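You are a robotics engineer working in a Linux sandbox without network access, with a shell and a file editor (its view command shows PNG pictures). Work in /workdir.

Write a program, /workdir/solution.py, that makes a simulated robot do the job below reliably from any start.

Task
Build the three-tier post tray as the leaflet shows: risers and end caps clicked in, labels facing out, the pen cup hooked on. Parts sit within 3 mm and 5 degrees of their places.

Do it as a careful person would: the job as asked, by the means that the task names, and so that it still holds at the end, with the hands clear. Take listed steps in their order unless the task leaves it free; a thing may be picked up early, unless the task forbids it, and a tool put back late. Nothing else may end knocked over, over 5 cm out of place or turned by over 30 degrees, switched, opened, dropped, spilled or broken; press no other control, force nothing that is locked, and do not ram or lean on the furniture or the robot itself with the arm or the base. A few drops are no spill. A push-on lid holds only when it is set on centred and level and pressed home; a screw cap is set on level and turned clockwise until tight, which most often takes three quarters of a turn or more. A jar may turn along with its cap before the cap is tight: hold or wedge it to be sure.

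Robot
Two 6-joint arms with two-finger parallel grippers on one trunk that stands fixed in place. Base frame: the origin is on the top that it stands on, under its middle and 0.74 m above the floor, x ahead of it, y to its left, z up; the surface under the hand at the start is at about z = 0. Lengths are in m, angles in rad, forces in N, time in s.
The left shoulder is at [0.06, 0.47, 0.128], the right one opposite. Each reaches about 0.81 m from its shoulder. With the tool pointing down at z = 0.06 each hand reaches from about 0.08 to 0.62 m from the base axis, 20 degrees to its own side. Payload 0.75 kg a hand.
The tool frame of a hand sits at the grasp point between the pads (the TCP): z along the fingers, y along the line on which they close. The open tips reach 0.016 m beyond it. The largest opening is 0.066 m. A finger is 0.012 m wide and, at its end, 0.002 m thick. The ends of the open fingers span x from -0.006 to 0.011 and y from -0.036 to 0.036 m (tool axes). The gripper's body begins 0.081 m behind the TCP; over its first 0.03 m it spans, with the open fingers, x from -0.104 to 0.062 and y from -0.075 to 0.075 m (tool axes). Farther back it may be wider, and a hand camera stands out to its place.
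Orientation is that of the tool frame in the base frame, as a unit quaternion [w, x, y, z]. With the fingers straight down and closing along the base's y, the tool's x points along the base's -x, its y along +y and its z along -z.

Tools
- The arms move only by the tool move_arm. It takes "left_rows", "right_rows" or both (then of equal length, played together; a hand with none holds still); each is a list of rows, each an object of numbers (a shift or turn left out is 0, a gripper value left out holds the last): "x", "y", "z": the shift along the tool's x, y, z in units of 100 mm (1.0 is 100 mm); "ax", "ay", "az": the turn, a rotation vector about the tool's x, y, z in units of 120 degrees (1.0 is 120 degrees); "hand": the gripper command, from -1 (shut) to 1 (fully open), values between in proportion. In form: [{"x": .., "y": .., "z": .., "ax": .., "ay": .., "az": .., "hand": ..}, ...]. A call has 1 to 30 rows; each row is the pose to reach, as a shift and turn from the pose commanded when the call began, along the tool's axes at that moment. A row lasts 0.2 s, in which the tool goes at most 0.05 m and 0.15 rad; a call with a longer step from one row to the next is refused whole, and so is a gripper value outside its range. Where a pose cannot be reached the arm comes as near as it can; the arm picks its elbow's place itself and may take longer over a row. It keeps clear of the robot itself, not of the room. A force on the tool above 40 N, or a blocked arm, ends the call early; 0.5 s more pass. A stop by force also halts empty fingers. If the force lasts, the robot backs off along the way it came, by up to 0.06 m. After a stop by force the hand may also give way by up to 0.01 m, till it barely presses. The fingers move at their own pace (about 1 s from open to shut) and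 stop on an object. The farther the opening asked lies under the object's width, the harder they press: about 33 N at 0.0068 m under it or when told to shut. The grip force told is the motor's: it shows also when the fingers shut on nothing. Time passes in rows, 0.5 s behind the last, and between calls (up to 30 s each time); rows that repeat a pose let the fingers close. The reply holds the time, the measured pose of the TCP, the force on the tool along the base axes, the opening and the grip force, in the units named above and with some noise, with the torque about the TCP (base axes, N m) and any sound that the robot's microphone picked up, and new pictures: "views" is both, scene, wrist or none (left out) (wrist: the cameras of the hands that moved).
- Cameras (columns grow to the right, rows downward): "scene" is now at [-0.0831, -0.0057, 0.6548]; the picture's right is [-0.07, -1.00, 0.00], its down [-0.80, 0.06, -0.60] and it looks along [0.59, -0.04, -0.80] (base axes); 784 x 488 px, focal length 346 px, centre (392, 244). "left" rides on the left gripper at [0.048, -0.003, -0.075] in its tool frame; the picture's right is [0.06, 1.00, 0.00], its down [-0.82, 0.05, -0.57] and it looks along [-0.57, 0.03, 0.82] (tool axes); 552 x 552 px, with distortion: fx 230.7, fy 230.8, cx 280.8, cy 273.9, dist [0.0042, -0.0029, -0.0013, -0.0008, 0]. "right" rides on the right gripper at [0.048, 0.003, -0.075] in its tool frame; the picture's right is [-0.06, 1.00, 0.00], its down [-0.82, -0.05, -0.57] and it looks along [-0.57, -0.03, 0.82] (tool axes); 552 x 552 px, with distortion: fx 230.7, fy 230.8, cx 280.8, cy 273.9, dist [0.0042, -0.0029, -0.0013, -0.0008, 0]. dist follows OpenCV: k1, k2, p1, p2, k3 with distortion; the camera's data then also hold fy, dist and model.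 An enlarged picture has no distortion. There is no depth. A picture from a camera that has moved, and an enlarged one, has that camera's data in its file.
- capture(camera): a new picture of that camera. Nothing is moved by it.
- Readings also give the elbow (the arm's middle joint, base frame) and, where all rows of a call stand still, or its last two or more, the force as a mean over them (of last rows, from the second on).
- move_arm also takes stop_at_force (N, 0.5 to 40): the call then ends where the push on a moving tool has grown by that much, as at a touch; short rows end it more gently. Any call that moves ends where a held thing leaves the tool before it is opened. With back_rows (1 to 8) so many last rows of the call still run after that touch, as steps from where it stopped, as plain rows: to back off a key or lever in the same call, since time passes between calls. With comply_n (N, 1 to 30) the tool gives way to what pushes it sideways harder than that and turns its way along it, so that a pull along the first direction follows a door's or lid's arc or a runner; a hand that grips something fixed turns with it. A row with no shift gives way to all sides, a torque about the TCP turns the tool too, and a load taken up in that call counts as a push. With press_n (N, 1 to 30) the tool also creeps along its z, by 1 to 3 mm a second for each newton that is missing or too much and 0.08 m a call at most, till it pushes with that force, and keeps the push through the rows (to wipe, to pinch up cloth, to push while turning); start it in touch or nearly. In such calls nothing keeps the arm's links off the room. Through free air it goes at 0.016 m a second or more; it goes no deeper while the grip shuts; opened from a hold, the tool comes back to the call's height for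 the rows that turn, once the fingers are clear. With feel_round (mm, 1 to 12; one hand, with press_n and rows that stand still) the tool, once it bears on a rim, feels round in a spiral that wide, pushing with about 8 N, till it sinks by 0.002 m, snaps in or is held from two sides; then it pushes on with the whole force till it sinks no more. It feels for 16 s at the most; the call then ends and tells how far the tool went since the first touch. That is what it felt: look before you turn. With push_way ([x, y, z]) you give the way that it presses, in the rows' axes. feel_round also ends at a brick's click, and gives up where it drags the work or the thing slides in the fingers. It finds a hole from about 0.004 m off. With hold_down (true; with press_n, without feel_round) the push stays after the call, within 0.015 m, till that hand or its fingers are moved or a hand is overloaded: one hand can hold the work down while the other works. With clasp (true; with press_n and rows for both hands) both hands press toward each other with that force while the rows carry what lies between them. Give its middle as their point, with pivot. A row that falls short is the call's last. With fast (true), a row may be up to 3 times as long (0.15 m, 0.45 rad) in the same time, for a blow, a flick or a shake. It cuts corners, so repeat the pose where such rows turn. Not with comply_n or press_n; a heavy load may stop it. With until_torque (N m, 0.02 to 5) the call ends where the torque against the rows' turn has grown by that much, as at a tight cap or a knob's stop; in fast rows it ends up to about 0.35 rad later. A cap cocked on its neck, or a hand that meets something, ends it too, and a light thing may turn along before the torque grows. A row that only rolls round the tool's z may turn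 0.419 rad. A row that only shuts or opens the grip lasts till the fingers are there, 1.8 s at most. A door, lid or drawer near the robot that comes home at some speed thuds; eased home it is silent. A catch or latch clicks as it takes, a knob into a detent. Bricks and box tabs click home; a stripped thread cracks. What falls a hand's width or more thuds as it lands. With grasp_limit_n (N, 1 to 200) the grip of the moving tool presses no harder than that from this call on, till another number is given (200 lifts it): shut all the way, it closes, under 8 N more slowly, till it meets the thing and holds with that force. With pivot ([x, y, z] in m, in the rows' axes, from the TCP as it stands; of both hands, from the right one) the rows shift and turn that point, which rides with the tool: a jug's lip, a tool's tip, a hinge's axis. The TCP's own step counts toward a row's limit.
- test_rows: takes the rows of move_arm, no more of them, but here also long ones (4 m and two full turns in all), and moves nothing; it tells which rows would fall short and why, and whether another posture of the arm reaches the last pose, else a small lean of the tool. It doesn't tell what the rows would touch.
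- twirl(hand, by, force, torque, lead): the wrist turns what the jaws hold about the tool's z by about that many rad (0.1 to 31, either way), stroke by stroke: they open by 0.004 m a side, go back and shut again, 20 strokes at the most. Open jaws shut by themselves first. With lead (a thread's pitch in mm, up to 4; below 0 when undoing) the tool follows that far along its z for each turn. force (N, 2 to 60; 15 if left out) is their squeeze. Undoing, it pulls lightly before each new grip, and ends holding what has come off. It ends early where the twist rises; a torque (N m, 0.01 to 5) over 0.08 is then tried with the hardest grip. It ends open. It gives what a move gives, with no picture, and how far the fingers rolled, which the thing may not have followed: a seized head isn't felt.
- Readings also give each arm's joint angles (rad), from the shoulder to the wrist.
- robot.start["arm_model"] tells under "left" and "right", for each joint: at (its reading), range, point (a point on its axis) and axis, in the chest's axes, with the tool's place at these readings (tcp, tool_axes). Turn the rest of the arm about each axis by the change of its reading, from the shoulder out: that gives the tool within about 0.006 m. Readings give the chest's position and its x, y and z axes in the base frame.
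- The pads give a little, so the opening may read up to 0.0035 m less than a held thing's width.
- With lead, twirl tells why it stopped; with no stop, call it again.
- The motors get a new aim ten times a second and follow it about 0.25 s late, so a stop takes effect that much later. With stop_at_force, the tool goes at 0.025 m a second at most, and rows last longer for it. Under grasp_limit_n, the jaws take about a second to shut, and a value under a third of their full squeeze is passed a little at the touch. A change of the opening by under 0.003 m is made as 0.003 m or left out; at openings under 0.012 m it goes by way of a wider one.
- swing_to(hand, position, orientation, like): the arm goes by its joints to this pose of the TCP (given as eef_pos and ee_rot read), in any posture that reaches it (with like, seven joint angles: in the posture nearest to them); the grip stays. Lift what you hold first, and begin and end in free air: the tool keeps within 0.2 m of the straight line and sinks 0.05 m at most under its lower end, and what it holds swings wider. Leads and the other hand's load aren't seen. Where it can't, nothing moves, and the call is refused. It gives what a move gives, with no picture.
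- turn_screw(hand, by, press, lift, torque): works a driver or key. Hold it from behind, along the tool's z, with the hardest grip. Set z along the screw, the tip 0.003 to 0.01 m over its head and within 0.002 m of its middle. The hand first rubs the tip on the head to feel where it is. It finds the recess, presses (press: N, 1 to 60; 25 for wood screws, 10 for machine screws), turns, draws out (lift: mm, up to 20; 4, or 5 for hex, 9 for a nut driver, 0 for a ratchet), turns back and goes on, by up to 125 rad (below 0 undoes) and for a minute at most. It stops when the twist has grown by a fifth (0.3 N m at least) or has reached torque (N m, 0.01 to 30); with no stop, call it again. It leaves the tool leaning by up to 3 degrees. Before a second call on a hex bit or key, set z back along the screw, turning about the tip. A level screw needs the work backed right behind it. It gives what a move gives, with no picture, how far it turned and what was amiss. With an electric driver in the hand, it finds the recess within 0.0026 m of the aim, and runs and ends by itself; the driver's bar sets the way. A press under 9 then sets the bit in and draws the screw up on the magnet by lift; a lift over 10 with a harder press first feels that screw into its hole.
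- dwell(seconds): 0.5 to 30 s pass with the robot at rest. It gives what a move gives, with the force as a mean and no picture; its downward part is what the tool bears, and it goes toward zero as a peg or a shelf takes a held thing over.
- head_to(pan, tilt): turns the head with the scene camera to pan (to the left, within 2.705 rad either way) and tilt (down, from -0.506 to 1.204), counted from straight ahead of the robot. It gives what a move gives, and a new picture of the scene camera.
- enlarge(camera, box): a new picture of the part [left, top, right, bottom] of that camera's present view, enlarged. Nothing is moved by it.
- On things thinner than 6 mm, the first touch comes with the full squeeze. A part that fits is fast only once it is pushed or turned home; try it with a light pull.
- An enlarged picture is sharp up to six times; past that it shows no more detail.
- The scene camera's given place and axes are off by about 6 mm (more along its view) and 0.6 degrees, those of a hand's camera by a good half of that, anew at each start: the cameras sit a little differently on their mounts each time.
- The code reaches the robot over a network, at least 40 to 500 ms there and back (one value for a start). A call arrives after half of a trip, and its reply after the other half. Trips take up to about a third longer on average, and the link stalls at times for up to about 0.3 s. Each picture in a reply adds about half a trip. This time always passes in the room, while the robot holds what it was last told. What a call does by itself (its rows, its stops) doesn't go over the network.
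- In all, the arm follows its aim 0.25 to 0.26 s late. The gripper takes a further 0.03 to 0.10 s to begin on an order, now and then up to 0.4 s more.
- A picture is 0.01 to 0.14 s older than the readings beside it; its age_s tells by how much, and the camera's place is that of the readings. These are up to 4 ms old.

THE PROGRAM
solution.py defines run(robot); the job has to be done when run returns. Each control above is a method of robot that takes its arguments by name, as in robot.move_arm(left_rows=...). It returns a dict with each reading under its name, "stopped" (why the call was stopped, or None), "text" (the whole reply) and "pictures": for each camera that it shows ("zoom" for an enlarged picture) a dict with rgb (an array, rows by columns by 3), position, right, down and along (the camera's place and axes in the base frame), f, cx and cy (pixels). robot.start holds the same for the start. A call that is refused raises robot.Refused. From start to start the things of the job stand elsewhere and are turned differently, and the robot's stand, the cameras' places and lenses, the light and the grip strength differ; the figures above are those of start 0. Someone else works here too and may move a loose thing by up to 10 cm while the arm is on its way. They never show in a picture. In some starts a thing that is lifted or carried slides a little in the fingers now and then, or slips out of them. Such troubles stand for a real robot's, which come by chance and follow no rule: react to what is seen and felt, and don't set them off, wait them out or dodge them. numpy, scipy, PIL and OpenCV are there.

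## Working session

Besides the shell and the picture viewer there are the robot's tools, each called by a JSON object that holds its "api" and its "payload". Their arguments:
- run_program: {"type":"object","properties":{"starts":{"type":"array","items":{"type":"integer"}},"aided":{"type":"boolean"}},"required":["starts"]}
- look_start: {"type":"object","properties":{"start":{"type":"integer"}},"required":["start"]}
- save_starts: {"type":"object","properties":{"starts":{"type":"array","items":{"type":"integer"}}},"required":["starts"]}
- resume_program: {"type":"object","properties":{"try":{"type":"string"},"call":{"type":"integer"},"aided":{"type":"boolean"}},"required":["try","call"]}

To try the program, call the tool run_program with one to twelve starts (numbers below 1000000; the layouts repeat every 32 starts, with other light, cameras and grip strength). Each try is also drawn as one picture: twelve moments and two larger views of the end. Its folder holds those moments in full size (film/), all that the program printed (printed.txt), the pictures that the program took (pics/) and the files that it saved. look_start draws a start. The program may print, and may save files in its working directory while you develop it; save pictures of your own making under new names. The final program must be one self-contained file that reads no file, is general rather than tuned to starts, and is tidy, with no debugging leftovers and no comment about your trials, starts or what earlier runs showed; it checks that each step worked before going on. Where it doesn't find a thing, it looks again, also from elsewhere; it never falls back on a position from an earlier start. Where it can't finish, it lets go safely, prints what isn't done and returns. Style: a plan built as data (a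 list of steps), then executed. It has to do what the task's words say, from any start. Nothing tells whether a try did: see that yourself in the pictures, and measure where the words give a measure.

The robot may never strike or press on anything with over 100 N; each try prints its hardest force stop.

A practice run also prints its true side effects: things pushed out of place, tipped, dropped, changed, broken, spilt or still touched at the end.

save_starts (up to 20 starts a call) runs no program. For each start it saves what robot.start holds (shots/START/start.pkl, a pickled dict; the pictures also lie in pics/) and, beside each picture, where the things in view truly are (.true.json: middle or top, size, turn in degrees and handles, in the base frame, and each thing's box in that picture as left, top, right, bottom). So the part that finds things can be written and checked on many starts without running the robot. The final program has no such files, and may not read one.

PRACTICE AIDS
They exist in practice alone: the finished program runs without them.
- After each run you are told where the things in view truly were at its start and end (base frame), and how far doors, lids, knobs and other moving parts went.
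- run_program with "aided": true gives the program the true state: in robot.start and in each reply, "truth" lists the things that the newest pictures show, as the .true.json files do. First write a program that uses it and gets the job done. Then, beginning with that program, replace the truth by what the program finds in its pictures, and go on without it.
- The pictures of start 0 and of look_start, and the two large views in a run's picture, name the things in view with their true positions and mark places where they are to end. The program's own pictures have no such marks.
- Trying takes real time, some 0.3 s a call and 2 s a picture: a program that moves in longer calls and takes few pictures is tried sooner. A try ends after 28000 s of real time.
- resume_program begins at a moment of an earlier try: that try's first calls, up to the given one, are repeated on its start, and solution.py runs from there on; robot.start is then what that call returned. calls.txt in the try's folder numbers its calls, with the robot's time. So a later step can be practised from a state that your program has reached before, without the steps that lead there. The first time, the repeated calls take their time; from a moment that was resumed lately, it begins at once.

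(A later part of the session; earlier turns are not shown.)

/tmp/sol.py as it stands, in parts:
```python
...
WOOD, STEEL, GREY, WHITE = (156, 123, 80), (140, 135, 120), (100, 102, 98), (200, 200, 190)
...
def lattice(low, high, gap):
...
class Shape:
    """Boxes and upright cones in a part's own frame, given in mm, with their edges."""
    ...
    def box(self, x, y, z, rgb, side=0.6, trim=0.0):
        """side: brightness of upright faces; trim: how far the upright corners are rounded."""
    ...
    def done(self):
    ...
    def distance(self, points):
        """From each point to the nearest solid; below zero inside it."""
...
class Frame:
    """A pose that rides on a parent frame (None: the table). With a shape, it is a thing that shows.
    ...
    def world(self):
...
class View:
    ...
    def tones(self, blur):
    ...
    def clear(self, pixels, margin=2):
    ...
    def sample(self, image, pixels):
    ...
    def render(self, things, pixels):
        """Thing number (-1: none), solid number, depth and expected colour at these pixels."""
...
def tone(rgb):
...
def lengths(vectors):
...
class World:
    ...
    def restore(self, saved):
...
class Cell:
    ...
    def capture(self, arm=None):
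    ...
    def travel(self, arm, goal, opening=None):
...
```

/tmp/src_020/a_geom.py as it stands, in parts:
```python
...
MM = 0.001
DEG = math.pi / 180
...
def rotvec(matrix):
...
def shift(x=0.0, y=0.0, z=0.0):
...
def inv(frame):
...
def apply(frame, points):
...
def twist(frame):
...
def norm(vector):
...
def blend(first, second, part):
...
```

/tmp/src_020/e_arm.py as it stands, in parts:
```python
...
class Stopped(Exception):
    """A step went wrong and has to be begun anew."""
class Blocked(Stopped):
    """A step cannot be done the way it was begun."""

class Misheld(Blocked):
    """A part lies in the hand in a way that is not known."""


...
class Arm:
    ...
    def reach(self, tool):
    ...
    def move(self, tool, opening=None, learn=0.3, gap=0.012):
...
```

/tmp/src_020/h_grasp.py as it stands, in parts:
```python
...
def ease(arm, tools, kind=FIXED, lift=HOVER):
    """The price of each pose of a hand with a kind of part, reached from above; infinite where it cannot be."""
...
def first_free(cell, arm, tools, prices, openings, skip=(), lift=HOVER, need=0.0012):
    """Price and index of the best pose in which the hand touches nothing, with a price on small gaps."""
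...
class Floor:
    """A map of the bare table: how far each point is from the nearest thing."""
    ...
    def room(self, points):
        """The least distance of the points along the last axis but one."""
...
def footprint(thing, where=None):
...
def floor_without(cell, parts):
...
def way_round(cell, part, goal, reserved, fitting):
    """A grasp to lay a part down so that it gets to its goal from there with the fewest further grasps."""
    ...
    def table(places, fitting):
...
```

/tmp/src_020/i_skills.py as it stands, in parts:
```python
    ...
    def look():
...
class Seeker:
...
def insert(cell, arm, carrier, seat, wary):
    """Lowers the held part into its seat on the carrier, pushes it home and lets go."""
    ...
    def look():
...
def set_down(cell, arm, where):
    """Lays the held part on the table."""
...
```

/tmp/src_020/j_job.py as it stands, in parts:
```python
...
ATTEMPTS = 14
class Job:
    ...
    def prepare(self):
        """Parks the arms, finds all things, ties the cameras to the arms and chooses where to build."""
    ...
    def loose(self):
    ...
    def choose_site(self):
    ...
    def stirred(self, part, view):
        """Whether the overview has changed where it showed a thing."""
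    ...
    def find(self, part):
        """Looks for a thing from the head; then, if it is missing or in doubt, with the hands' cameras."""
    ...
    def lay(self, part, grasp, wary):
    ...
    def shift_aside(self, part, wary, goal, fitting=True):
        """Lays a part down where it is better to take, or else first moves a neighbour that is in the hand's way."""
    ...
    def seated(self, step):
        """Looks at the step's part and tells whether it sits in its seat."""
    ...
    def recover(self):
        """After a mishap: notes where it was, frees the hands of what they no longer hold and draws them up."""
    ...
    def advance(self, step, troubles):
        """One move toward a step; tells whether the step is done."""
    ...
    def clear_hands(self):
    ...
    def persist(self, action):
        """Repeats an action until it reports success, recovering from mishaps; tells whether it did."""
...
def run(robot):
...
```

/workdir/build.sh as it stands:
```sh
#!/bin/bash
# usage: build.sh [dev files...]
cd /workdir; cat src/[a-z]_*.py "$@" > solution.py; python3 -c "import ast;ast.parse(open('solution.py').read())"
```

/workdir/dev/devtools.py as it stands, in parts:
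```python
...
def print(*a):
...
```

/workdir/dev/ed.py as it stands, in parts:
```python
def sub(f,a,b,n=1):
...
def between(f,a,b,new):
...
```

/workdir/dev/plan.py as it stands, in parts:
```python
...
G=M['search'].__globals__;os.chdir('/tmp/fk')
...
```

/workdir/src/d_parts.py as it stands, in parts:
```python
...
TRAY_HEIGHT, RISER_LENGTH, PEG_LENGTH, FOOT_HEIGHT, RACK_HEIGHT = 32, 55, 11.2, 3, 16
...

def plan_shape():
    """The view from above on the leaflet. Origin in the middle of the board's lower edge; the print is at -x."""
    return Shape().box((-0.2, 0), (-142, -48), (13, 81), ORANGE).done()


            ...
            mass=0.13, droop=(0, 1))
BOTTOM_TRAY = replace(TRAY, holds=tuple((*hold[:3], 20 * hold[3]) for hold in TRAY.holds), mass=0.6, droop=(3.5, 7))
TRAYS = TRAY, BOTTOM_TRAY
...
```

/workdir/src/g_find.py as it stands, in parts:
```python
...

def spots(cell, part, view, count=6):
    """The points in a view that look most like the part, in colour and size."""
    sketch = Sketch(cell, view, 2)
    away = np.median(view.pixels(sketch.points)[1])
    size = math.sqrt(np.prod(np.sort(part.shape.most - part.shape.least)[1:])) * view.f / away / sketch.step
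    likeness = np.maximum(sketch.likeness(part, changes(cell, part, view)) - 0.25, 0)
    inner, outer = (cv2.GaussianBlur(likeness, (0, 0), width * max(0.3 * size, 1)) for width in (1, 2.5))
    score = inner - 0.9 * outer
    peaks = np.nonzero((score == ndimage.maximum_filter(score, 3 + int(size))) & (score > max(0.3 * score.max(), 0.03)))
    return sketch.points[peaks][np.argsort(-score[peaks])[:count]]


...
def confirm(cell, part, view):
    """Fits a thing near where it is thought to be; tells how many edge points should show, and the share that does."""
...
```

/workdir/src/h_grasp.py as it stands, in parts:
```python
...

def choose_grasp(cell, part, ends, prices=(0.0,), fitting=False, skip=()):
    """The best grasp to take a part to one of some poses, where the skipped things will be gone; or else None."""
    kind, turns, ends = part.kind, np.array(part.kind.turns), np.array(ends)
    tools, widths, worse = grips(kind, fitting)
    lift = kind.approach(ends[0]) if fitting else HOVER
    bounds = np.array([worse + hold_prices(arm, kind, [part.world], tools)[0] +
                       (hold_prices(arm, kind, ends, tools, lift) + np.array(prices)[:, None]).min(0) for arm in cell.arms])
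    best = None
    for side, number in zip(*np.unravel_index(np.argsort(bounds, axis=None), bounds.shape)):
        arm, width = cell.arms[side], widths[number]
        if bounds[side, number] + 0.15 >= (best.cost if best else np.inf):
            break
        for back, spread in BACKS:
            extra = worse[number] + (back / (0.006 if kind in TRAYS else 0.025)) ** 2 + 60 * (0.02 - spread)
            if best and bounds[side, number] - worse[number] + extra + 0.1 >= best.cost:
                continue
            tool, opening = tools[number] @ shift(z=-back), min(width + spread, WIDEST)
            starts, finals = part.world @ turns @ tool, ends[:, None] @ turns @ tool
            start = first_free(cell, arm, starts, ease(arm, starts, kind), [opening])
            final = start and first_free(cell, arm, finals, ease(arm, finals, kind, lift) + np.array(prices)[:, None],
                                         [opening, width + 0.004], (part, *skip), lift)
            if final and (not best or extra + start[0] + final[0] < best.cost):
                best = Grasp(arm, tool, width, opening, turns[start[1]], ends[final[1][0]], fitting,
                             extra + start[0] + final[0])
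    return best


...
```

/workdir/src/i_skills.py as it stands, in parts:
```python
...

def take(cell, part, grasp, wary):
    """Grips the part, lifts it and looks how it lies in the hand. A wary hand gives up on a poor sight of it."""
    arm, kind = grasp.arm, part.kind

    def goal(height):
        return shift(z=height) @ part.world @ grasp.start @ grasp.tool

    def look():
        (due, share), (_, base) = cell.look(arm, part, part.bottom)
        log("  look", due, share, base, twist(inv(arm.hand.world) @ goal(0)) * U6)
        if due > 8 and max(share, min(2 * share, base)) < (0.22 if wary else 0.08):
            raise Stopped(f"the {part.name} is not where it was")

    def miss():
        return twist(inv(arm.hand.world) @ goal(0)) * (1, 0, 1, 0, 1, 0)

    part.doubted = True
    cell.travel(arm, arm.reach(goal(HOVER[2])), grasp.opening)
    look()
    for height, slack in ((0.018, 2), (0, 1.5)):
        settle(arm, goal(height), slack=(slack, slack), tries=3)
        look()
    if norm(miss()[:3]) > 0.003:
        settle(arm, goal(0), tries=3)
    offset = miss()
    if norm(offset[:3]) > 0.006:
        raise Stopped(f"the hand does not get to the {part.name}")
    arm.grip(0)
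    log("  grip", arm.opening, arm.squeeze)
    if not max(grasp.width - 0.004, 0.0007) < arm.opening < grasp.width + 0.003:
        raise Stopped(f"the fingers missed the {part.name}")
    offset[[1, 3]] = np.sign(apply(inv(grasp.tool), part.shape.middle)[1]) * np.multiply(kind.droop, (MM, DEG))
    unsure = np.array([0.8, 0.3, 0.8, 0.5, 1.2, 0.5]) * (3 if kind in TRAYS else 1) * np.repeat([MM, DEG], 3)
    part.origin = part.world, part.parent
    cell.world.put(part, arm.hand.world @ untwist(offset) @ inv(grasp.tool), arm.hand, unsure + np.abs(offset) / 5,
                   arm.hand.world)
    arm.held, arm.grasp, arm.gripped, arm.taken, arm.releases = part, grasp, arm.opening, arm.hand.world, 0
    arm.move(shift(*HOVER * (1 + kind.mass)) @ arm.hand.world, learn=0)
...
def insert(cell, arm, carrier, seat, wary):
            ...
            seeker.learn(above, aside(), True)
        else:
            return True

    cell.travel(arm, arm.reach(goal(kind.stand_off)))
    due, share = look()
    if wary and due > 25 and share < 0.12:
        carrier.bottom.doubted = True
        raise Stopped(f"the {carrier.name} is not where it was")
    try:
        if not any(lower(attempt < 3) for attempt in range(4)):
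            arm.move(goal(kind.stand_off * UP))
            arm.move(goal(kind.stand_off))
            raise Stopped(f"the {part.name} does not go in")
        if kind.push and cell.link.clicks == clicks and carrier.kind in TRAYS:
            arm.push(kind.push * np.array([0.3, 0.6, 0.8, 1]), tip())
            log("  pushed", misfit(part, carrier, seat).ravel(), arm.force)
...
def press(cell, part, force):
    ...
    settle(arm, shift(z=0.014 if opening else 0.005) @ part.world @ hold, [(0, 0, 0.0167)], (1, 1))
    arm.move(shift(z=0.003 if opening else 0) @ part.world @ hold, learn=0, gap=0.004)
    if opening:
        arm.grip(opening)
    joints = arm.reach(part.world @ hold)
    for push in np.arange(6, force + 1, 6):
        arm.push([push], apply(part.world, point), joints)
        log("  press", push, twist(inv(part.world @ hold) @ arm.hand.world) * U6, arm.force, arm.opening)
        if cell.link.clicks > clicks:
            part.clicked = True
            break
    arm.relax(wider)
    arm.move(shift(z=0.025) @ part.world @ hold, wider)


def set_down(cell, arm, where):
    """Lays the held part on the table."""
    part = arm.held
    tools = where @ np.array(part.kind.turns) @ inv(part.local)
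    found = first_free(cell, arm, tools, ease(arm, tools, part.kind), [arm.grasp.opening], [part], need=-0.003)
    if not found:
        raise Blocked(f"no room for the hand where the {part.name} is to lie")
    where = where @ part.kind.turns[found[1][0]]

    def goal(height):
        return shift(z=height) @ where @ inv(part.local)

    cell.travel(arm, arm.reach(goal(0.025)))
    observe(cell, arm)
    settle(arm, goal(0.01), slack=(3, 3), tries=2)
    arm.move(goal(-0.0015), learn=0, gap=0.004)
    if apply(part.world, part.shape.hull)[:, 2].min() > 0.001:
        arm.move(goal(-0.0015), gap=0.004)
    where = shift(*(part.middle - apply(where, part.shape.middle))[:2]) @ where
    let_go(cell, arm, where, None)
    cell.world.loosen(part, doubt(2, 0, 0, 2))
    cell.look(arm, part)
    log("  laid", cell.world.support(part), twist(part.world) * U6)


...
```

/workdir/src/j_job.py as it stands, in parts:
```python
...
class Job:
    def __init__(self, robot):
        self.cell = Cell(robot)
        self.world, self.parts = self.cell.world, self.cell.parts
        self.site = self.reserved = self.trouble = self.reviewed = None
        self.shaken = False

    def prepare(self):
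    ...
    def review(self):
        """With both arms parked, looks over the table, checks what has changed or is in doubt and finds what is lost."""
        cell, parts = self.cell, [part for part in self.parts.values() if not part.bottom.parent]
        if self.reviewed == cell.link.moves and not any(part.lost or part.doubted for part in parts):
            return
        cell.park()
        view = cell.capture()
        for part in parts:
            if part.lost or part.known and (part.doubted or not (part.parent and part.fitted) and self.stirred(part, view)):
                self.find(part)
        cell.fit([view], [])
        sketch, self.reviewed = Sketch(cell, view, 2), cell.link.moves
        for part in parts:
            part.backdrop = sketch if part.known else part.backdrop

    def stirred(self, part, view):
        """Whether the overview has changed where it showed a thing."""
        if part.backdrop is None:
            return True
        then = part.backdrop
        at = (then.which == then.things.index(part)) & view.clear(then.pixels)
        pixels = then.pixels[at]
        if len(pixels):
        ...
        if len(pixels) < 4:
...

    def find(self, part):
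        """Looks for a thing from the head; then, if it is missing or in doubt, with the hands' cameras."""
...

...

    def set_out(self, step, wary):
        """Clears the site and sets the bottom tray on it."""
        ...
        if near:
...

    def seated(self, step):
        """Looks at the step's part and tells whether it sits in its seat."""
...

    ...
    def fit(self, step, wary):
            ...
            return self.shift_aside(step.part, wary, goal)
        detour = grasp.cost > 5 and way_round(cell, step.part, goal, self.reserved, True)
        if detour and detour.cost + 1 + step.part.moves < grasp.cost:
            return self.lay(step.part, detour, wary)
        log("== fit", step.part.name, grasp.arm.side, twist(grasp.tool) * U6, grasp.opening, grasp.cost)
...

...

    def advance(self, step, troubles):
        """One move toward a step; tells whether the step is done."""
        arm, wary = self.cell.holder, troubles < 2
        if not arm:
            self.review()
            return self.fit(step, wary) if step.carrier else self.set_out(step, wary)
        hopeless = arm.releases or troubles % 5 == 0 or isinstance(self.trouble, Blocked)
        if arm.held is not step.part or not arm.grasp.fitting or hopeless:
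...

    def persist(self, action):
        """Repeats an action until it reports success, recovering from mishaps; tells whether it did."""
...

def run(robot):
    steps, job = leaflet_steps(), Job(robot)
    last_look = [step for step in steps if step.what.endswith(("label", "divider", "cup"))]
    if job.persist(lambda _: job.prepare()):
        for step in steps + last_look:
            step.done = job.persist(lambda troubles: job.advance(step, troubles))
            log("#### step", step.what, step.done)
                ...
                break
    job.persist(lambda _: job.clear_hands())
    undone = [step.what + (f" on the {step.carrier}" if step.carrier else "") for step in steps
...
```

```bash
cd /workdir && python3 - <<'E'
import sys; sys.path.insert(0,'dev')
from ed import *
sub('src/e_arm.py','''class Misheld(Blocked):
''','''class Unclear(Stopped):
    """A picture does not show what it should."""


class Misheld(Blocked, Unclear):
''')
# pinching
sub('src/h_grasp.py','''def choose_grasp(''','''def pinching(cell, part, tools, width, opening):
    """For each pose of a hand, an infinite price if its fingers would close on a neighbour along with the part."""
    sweep = lattice((0.001, width / 2, 0.0155), (0.001, opening / 2, 0.0155), 0.002)
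    tips = np.array([apply(tool, np.vstack([sweep, sweep * (1, -1, 1)])) for tool in tools])
    gaps = [thing.shape.distance(apply(inv(thing.world), tips.reshape(-1, 3))) for thing in cell.world.things
            if 0 < norm(thing.middle - part.middle) < thing.shape.radius + part.shape.radius]
    return np.where((np.reshape(gaps, (-1, *tips.shape[:2])) < 0).any((0, 2)), np.inf, 0)


def choose_grasp(''')
sub('src/h_grasp.py','''            start = first_free(cell, arm, starts, ease(arm, starts, kind), [opening])
''','''            veto = 0 if part.parent else pinching(cell, part, starts, width, opening)
            start = first_free(cell, arm, starts, ease(arm, starts, kind) + veto, [opening])
''')
# stirred as a free function
between('src/j_job.py','    def stirred(self, part, view):','    def find(self, part):','')
sub('src/j_job.py','self.stirred(part, view)','stirred(cell, part, view)')
sub('src/g_find.py','''def spots(cell, part, view, count=6):''','''def stirred(cell, part, view):
    """Whether the overview has changed where it showed a thing."""
    then, things = part.backdrop, cell.world.things
    if then is None or part not in then.things:
        return True
    pixels = then.pixels[(then.which == then.things.index(part)) & view.clear(then.pixels)]
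    if len(pixels):
        pixels = pixels[view.render(things, pixels)[0] == things.index(part)]
    if len(pixels) < 4:
        return False
    gaps = lengths(tone(view.sample(view.tones(0.8), pixels)) - tone(view.sample(then.view.tones(0.8), pixels)))
    return (gaps > 2.5).mean() > (0.04 if part.shape.radius > 0.09 else 0.2)


def spots(cell, part, view, count=6):''')
sub('src/i_skills.py','''def take(cell, part, grasp, wary):''','''def check_table(cell, skip):
    """Stops if the head's camera shows that a loose thing is no longer where it was."""
    view = cell.capture()
    for part in cell.movables:
        if part is not skip and stirred(cell, part, view):
            saved = cell.world.saved()
            due, share = confirm(cell, part, view)
            cell.world.restore(saved)
            if due > 20 and share < 0.2:
                part.doubted = True
                raise Unclear(f"the {part.name} has been moved")


def take(cell, part, grasp, wary):''')
sub('src/i_skills.py','''            raise Stopped(f"the {part.name} is not where it was")

    def miss''','''            raise Unclear(f"the {part.name} is not where it was")

    def miss''')
sub('src/i_skills.py','''    look()
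    for height, slack in''','''    look()
    if wary:
        check_table(cell, part)
    for height, slack in''')
sub('src/i_skills.py','''    if norm(offset[:3]) > 0.006:''','''    if norm(offset[:3]) > 0.0045:''')
sub('src/i_skills.py','''< arm.opening < grasp.width + 0.003:''','''< arm.opening < max(grasp.width + 0.0006, 0.006):''')
sub('src/i_skills.py','''        raise Stopped(f"the {carrier.name} is not where it was")''','''        raise Unclear(f"the {carrier.name} is not where it was")''')
sub('src/i_skills.py','''        if cell.link.clicks > clicks:
            part.clicked = True
            break
''','''        strayed = apply(arm.hand.world @ inv(hold), point) - apply(part.world, point)
        part.clicked = cell.link.clicks > clicks
        part.doubted = not part.clicked and norm(strayed / (4, 4, 7)) > MM
        if part.clicked or part.doubted:
            break
''')
between('src/i_skills.py','def set_down(cell, arm, where):','    cell.travel(arm, arm.reach(goal(0.025)))','''def set_down(cell, arm, where):
    """Lays the held part on the table. A tray that droops far is left to the table to straighten."""
    part = arm.held

    def hold():
        droop = norm(rotvec(part.local @ arm.grasp.tool)) * (part.kind in TRAYS)
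        return inv(blend(inv(arm.grasp.tool), part.local, 10 * DEG / max(droop, 10 * DEG)))

    def goal(height):
        sunk = min(footprint(part, where @ hold() @ part.local)[:, 2].min(), 0)
        return shift(z=height - sunk * (height > 0)) @ where @ hold()

    tools = where @ np.array(part.kind.turns) @ hold()
    found = first_free(cell, arm, tools, ease(arm, tools, part.kind), [arm.grasp.opening], [part], need=-0.003)
    if not found:
        raise Blocked(f"no room for the hand where the {part.name} is to lie")
    where = where @ part.kind.turns[found[1][0]]
''')
sub('src/i_skills.py','''    if apply(part.world, part.shape.hull)[:, 2].min() > 0.001:
        arm.move(goal(-0.0015), gap=0.004)
''','''    part.local = inv(hold())
    if footprint(part)[:, 2].min() > 0.001:
        arm.move(goal(-0.0015), gap=0.004)
''')
sub('src/d_parts.py','20 * hold[3]','30 * hold[3]')
between('src/j_job.py','    def set_out(self, step, wary):','    def seated(self, step):','''    def detour(self, part, grasp):
        """A grasp to lay the part down first, if that is much easier than the given one; or else None."""
        detour = grasp.cost > 5 and way_round(self.cell, part, grasp.end, self.reserved, grasp.fitting)
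        return detour if detour and detour.cost + 1 + part.moves < grasp.cost else None

    def hemmed_in(self, part):
        """Whether the finished stack would keep the hands from a loose part."""
        if part.moves or Floor(self.reserved).room(footprint(part)) > 0.1:
            return False
        self.cell.fixtures.append(Frame("stack", self.site, None, stack_shape()))
        grasp = choose_grasp(self.cell, part, [part.world])
        self.cell.fixtures.pop()
        return not grasp or grasp.cost > 7

    def set_out(self, step, wary):
        """Clears the site and sets the bottom tray on it."""
        tray = step.part = self.parts[step.what]
        if not tray.known:
            raise Stopped(f"the {tray.name} is not in sight")
        near = [part for part in self.loose() if Floor(self.reserved).room(footprint(part)) < 0.025]
        for part in near or filter(self.hemmed_in, self.loose()):
            grasp = part.moves < 4 and way_round(self.cell, part, self.goal(part), self.reserved, True)
            if grasp:
                return self.lay(part, grasp, wary)
        off = twist(inv(self.site) @ tray.world)
        if norm(off[:2]) < 0.012 and abs(off[5]) < 7 * DEG:
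            tray.fitted = True
            return True
        if near:
            return self.shift_aside(near[0], wary, self.goal(near[0]))
        if floor_without(self.cell, [tray]).room(apply(self.site, tray.shape.dots)) < 0.008:
            return self.choose_site()
        grasp = choose_grasp(self.cell, tray, [self.site])
        if not grasp:
            return self.shift_aside(tray, wary, self.site, False)
        return self.lay(tray, self.detour(tray, grasp) or grasp, wary)

''')
sub('src/j_job.py','''        detour = grasp.cost > 5 and way_round(cell, step.part, goal, self.reserved, True)
        if detour and detour.cost + 1 + step.part.moves < grasp.cost:
''','''        detour = self.detour(step.part, grasp)
        if detour:
''')
sub('src/d_parts.py','''def plan_shape():''','''def stack_shape():
    """The room that the finished post tray takes up."""
    return Shape().box((-133, 133), (-80, 80), (0, 3 * TRAY_HEIGHT + 2 * RISER_LENGTH), GREY).done()


def plan_shape():''')
between('src/j_job.py','    def advance(self, step, troubles):','        if not arm:','''    def advance(self, step):
        """One move toward a step; tells whether the step is done."""
        arm, wary = self.cell.holder, sum(isinstance(trouble, Unclear) for trouble in self.troubles) < 3
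''')
sub('src/j_job.py','''hopeless = arm.releases or troubles % 5 == 0 or isinstance(self.trouble, Blocked)''','''hopeless = arm.releases or len(self.troubles) % 4 == 0 or isinstance(self.trouble, Blocked)''')
between('src/j_job.py','    def persist(self, action):','def run(robot):','''    def persist(self, action, *arguments):
        """Repeats an action until it reports success, recovering from mishaps; tells whether it did."""
        link, self.troubles, moments = self.cell.link, [], []
        for arm in self.cell.arms:
            arm.shunned = []
        for _ in range(3 * ATTEMPTS):
            try:
                if self.shaken:
                    self.shaken = False
                    self.recover()
                if action(*arguments):
                    return True
            except (Stopped, link.robot.Refused, ValueError, cv2.error) as trouble:
                print("Trouble:", trouble)
                self.shaken = True
                self.troubles.append(trouble)
                moments.append(link.moves)
                if len(moments) == ATTEMPTS or moments.count(link.moves) == 3:
                    break
        return False


''')
sub('src/j_job.py','''        self.site = self.reserved = self.trouble = self.reviewed = None
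        self.shaken = False
''','''        self.site = self.reserved = self.reviewed = None
        self.shaken, self.troubles = False, []

    @property
    def trouble(self):
        return self.troubles[-1] if self.troubles else None
''')
sub('src/j_job.py','job.persist(lambda _: job.prepare())','job.persist(job.prepare)')
sub('src/j_job.py','job.persist(lambda troubles: job.advance(step, troubles))','job.persist(job.advance, step)')
sub('src/j_job.py','job.persist(lambda _: job.clear_hands())','job.persist(job.clear_hands)')
E
./build.sh dev/devtools.py; cat dev/ed.py dev/plan.py; grep -n "def blend" -A6 src/a_geom.py
```

```text
def sub(f,a,b,n=1):
    f='/workdir/src/'+f+'.py' if '/' not in f else f
    s=open(f).read();assert s.count(a)>=1,(f,a);s=s.replace(a,b) if n==0 else s.replace(a,b,n);open(f,'w').write(s)
def between(f,a,b,new):
    f='/workdir/src/'+f+'.py' if '/' not in f else f
    s=open(f).read();i=s.index(a);j=s.index(b,i) if b else len(s);open(f,'w').write(s[:i]+new+s[j:])
"""plans the whole job on a layout with true places and an ideal arm"""
import sys,runpy,time,json
M=runpy.run_path('/workdir/dev/fake.py');globals().update({k:v for k,v in M.items() if not k.startswith('__')})
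G=M['search'].__globals__;os.chdir('/tmp/fk')
V='-v' in sys.argv
OUT=[]
def log(*a):
    if V or str(a[0]).startswith(('==','site','Trouble','Not','The post')): OUT.append(' '.join(str(G['_f'](x)) for x in a))
    if V: print(OUT[-1])
def pr(*a):
    log(*a)
    if a[0]=='Trouble:' and not isinstance(a[1],Stopped): raise
G['log']=log;G['print']=pr
NAMES={'black bottom tray':'black tray','blue middle tray':'blue tray','orange top tray':'orange tray','grey pen cup':'pen cup'}
LYING={(14,'yellow'):rx(-QUARTER)@rz(0),(15,'red'):rx(-QUARTER),(19,'yellow'):rx(QUARTER),(24,'red'):rx(QUARTER)}
CAPS={12:(.187,.214,180),16:(.165,.025,-100),18:(.237,.164,180),27:(.233,.219,-45)}
def layout(n,parts):
    P={}
    for cam in('scene','left','right'):
        j=json.load(open(f'/workdir/shots/{n}/pics/000_{cam}.true.json'));j=j['things'] if isinstance(j,dict) else j
        for t in j:
            nm=NAMES.get(t['name'],t['name'])
            if nm in parts: P[nm]=shift(*t['centre'])@rz(t['yaw']*DEG)@LYING.get((n,nm.split()[0]),np.eye(4))@shift(*-parts[nm].shape.middle)
            if 'divider' in nm: d=t['centre']
    x=.2735 if d[0]>.25 else .2235
    P['stand']=shift(x,d[1]);P['rack']=shift(x-.0145,d[1]+.6105);P['leaflet']=shift(x+.25,d[1]+.52)@ry(.515)
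    for k in('black tray','blue tray','orange tray'): P[k][2,3]=.003*(k[:3]=='bla')
    if n in CAPS:
        x,y,a=CAPS[n];P['end cap 4']=parts['end cap 4'].resting(rz(a*DEG)@rx(QUARTER)@rx(math.pi),np.array([x,y,0]))
    return P
class Ideal(Fake):
    def move_arm(s,**k):
        r=super().move_arm(**k)
        for a in JOB[0].cell.arms:
            rows=k.get(a.side+'_rows')
            if rows and rows[-1].get('hand')==-1 and WIDTH: s.r[a.side+'_opening']=max(WIDTH[-1]-.0015,.0017)
        return s.rep()
JOB=[];WIDTH=[]
def go(n,prep=None):
    OUT.clear()
    def locate(cell,part,view):
        if part.lost or part.name=='end cap 4' and n in CAPS and part.parent is cell.parts['rack']:
            cell.world.put(part,P[part.name],None,doubt(1,1,1,1));part.read=True
        return True
    G.update(locate=locate)
    init=Job.__init__
    def new(s,r):
        init(s,r);JOB[:]=[s];P.update(layout(n,s.parts))
    P={};Job.__init__=new
    try: G['_run'](Ideal(n))
    finally: Job.__init__=init
_take=G['take']
def take(cell,part,grasp,wary=True): WIDTH.append(grasp.width);_take(cell,part,grasp,wary);WIDTH.clear()
G['take']=take
_push=Arm.push
def push(s,f,p,j=None): s.link.clicks+=max(f)>10
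Arm.push=push
Cell.fit=lambda s,v,f:[(50,.7)]*len(f)
Arm.find_fingers=lambda s,v:(0,s.lens);Arm.cover=lambda s,v:None;Job.stirred=lambda s,p,v:p.name=='end cap 4';G['Sketch']=lambda *a:None
if __name__=='__main__':
  for n in [int(a) for a in sys.argv[1:] if a!='-v']:
    t=time.time();go(n)
    short=[]
    for l in OUT:
        w=l.split()
        if l.startswith('== fit'): short.append('%s%s%.1f'%(w[2][:3]+w[3][0]*(w[3]=='tray'),'L' if 'left' in w else 'R',float(w[-1])))
        elif l.startswith('== lay'): short.append('LAY-%s%s%.1f'%(w[2][:3],'L' if 'left' in w else 'R',float(l.split(']')[1].split()[0])))
        else: short.append('<'+l+'>')
    import itertools;short=[k+('*%d'%len(g) if len(g)>1 else '') for k,g in((k,list(g)) for k,g in itertools.groupby(short)) if not(k[:3]=='ris' and float(k[4:])<1.5)]
    builtins.print(n,'%.0fs'%(time.time()-t),' '.join(short),flush=True)
102:def blend(first, second, part):
103-    turn = rotvec(first[:3, :3].T @ second[:3, :3])
104-    return pose(first[:3, :3] @ rot(turn * part), first[:3, 3] + (second[:3, 3] - first[:3, 3]) * part)
105-
```

```bash
cd /workdir && python3 - <<'E'
import sys; sys.path.insert(0,'dev')
from ed import *
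sub('dev/plan.py',"Job.stirred=lambda s,p,v:p.name=='end cap 4'","G['stirred']=lambda s,p,v:p.name=='end cap 4';G['check_table']=lambda *a:None")
E
export OMP_NUM_THREADS=1; python3 dev/plan.py 18 16 0 1 2 4 6 7 8 9 10 11 13 17 20 23 > /tmp/pa.txt 2>&1 & python3 dev/plan.py 25 26 28 29 30 31 3 5 12 14 15 19 21 22 24 27 > /tmp/pb.txt 2>&1; wait; cat /tmp/pa.txt /tmp/pb.txt
```

```text
Still running in the background as job /tmp/bash_jobs.1000/7d3e65380be1 (pid 3831).
```

```bash
sleep 570; cat /tmp/pa.txt /tmp/pb.txt | sed 's/<site[^>]*>//; s/<The post tray is built.>/OK/' | cut -c1-260
```

```text
18 94s  LAY-penL4.8 LAY-endL8.0 LAY-blaR2.8 LAY-blaL1.1 greR1.1 blutL0.9 yelR1.2 oratR2.4 redR1.6 divR1.4*2 penL2.2 endL1.9 endL1.6 endL1.5 endL5.9 OK
16 83s  LAY-endL7.0 LAY-blaR5.2 LAY-blaL1.1 greR1.1 blutL1.0 yelR3.6 oratR1.4 redR1.1 divR1.2*2 penR2.9 endL2.1 endL1.7 endL1.5 endL6.0 OK
0 75s  LAY-blaL4.6 greR1.0 blutL0.9 yelR1.7 oratR1.5 redR1.1 divR1.3 divR1.4 penR3.4 endL2.0 endL1.6 endL1.5 endL1.8 OK
1 73s  LAY-penL4.3 LAY-blaL1.1 greR1.1 blutL0.9 yelR1.5 oratR2.5 redR2.1 divR1.9 divR1.8 penL2.0 endL1.9 endL1.6 endL1.5 endL1.6 OK
2 63s  LAY-blaL1.1 greR1.1 blutL1.0 yelR1.0 oratR1.7 redR1.1 divR1.2*2 penR1.9 endL2.1 endL1.7 endL1.5 endL1.7 OK
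4 64s  LAY-blaL1.0 greR1.0 blutL0.9 yelR1.1 oratR1.6 redR1.5 divR1.7 divR1.5 LAY-penR5.1 penR1.8 endL1.9 endL1.7 endL1.5 endL1.6 OK
6 60s  LAY-blaL1.2 greR1.0 blutL1.1 yelR2.1 oratR1.6 redR1.3 divR1.6 divR1.4 penR1.8 endL2.0 endL1.7 endL1.5 endL1.6 OK
7 62s  LAY-blaL1.1 greR1.4 blutL0.9 yelR1.1 oratR1.6 redR1.2 divR1.6 divR1.4 LAY-penR4.4 penR1.8 endL2.0 endL1.7 endL1.5 endL1.6 OK
8 84s  LAY-blaR2.7 LAY-blaL1.1 LAY-greR5.0 greR1.0 blutL0.9 yelR1.0 oratR1.5 redR1.1 divR1.2*2 LAY-penR4.7 penR1.8 endL2.1 endL1.7 endL1.5 endL1.7 OK
9 73s  LAY-redR3.3 LAY-blaL1.3 greR2.4 blutL0.9 yelR1.1 oratR2.1 redR1.3 divR1.6 divR1.4 LAY-penL4.7 penL2.3 endL2.0 endL1.7 endL1.5 endL1.6 OK
10 72s  LAY-blaL2.7 greR1.1 blutL0.9 yelR1.1 oratR1.5 redR1.9 divR1.6 divR1.4 LAY-penL4.5 penL2.4 endL2.0 endL1.7 endL1.5 endL1.6 OK
11 78s  LAY-blaR3.3 LAY-blaL1.4 greR1.1 blutL1.0 yelR1.2 oratR1.6 redR1.7 divR1.2*2 LAY-penR3.3 penR1.8 endL2.1 endL1.7 endL1.5 endL1.6 OK
13 88s  LAY-blaL1.2 greR1.4 blutL0.9 risL1.9 risL2.8 yelR1.2 oratR1.7 redR1.4 divR1.9 divR1.6 LAY-penR4.2 penR1.9 endL1.9 endL1.7*2 endL4.4 OK
17 65s  LAY-yelR3.0 LAY-blaR2.8 LAY-blaL1.1 greR1.1 blutL0.9 yelR1.1 oratR1.5 redR1.1 divR1.2*2 penR1.9 endL2.1 endL1.7 endL1.5 endL1.7 OK
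20 56s  LAY-blaL1.1 greR1.1 blutL0.9 yelR1.4 oratR1.5 redR1.3 divR1.6 divR1.4 penR2.9 endL2.0 endL1.7 endL1.5 endL1.6 OK
25 61s  LAY-blaL2.1 greR1.1 blutL1.0 yelR1.0 oratR1.5 redR1.3 divR1.2*2 penR1.8 endL2.1 endL1.7 endL1.5 endL1.6 OK
26 61s  LAY-blaL1.2 greR1.2 blutL0.9 yelR1.1 oratR1.5 redR1.3 divR1.6 divR1.4 LAY-penR5.0 penR1.8 endL2.0 endL1.7 endL1.5 endL1.6 OK
28 64s  LAY-blaL1.2 greR1.2 blutL0.9 yelR1.1 oratR1.6 redR2.0 divR1.6 divR1.4 penR4.8 endL2.0 endL1.7 endL1.5 endL1.6 OK
29 78s  LAY-penR4.6 LAY-yelR2.9 LAY-blaR2.9 LAY-blaL1.1 greR1.1 blutL1.0 yelR1.0 oratR1.4 redR1.1 divR1.2*2 penR1.8 endL2.1 endL1.7 endL1.5 endL1.7 OK
30 69s  LAY-yelR2.8 LAY-blaR2.9 LAY-blaL1.1 greR1.3 blutL1.0 yelR1.0 oratR1.5 redR1.1 divR1.2*2 penR2.1 endL2.1 endL1.7 endL1.5 endL1.7 OK
31 64s  LAY-blaR2.9 LAY-blaL1.1 greR1.0 blutL1.0 yelR1.2 oratR1.3 redR1.1 divR1.1*2 penR1.5 endL2.3 endL1.7 endL1.5 endL1.6 OK
3 66s  LAY-blaR3.1 LAY-blaL1.2 greR2.7 blutL1.0 yelR1.0 oratR1.4 redR3.6 divR1.2*2 penR2.5 endL2.1 endL1.7 endL1.5 endL1.7 OK
5 80s  LAY-blaR3.1 LAY-blaL1.2 greR1.6 blutL1.0 yelR1.1 oratR1.4 redR1.1 divR1.2*2 penR2.4 endL2.1 endL1.7 endL1.5 endL1.7 OK
12 108s  LAY-endL7.7 LAY-blaL1.1 greR1.1 blutL0.9 risL2.4 risL3.7 LAY-yelR7.1 yelR1.1 oratR1.5 redR1.6 divR1.6 divR1.4 penL2.7 endL2.0 endL1.7*2 endL5.2 OK
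14 79s  LAY-blaR3.0 LAY-blaL1.2 greR1.0 blutL1.0 LAY-yelR14.9 LAY-yelR13.7 LAY-yelR7.3 yelR1.0 oratR1.4 redR1.1 divR1.2*2 penR4.1 endL2.1 endL1.7 endL1.5 endL1.7 OK
15 82s  LAY-blaL3.3 greR1.1 blutL0.9 yelR1.2 oratR2.2 LAY-redR7.5 redR1.1 divR1.5 divR1.4 LAY-penR7.6 penR2.1 endL1.9 endL1.6 endL1.5 endL1.6 OK
19 79s  LAY-blaL1.0 greR1.0 blutL0.9 LAY-yelR16.0 LAY-yelR13.7 LAY-yelR10.2 yelR1.1 oratR1.5 redR1.3 divR1.4 divR1.3 LAY-penR3.8 penR1.9 endL2.0 endL1.7 endL1.5 endL1.6 OK
21 62s  LAY-yelR2.8 LAY-blaL1.1 greR1.1 blutL0.9 yelR1.1 oratR1.6 redR1.3 divR1.6 divR1.4 penL3.6 endL2.0 endL1.7 endL1.5 endL1.6 OK
22 80s  LAY-blaR2.9 LAY-blaL1.1 greR1.0 blutL1.0 LAY-yelR4.5 yelR1.0 oratR1.3 redR1.5 divR1.2*2 penR1.9 endL2.1 endL1.7 endL1.5 endL1.7 OK
24 77s  LAY-yelR2.6 LAY-blaR3.0 LAY-blaL1.1 greR1.3 blutL1.0 yelR1.0 oratR1.4 LAY-redR13.7 LAY-redR7.0 redR1.0 divR1.2*2 LAY-penR3.4 penR1.9 endL2.1 endL1.7 endL1.5 endL1.7 OK
```

```bash
sleep 45; tail -qn1 /tmp/pa.txt /tmp/pb.txt | sed 's/<site[^>]*>//; s/<The post tray is built.>/OK/' | cut -c1-260; cd /workdir; ./build.sh dev/devtools.py; cp -r src /tmp/src_021; pgrep -af plan.py
```

```text
23 61s  LAY-penR4.8 LAY-blaR2.7 LAY-blaL1.1 greR1.8 blutL0.9 yelR1.7 oratR2.8 redR1.1 divR1.2*2 penR2.1 endL2.1 endL1.7 endL1.5 endL1.7 OK
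27 74s  LAY-endL8.5 LAY-blaL1.1 greR1.3 blutL0.9 yelR2.2 oratR1.6 redR1.3 divR1.6 divR1.4 penR4.7 endL2.0 endL1.7 endL1.5 endL5.2 OK
```

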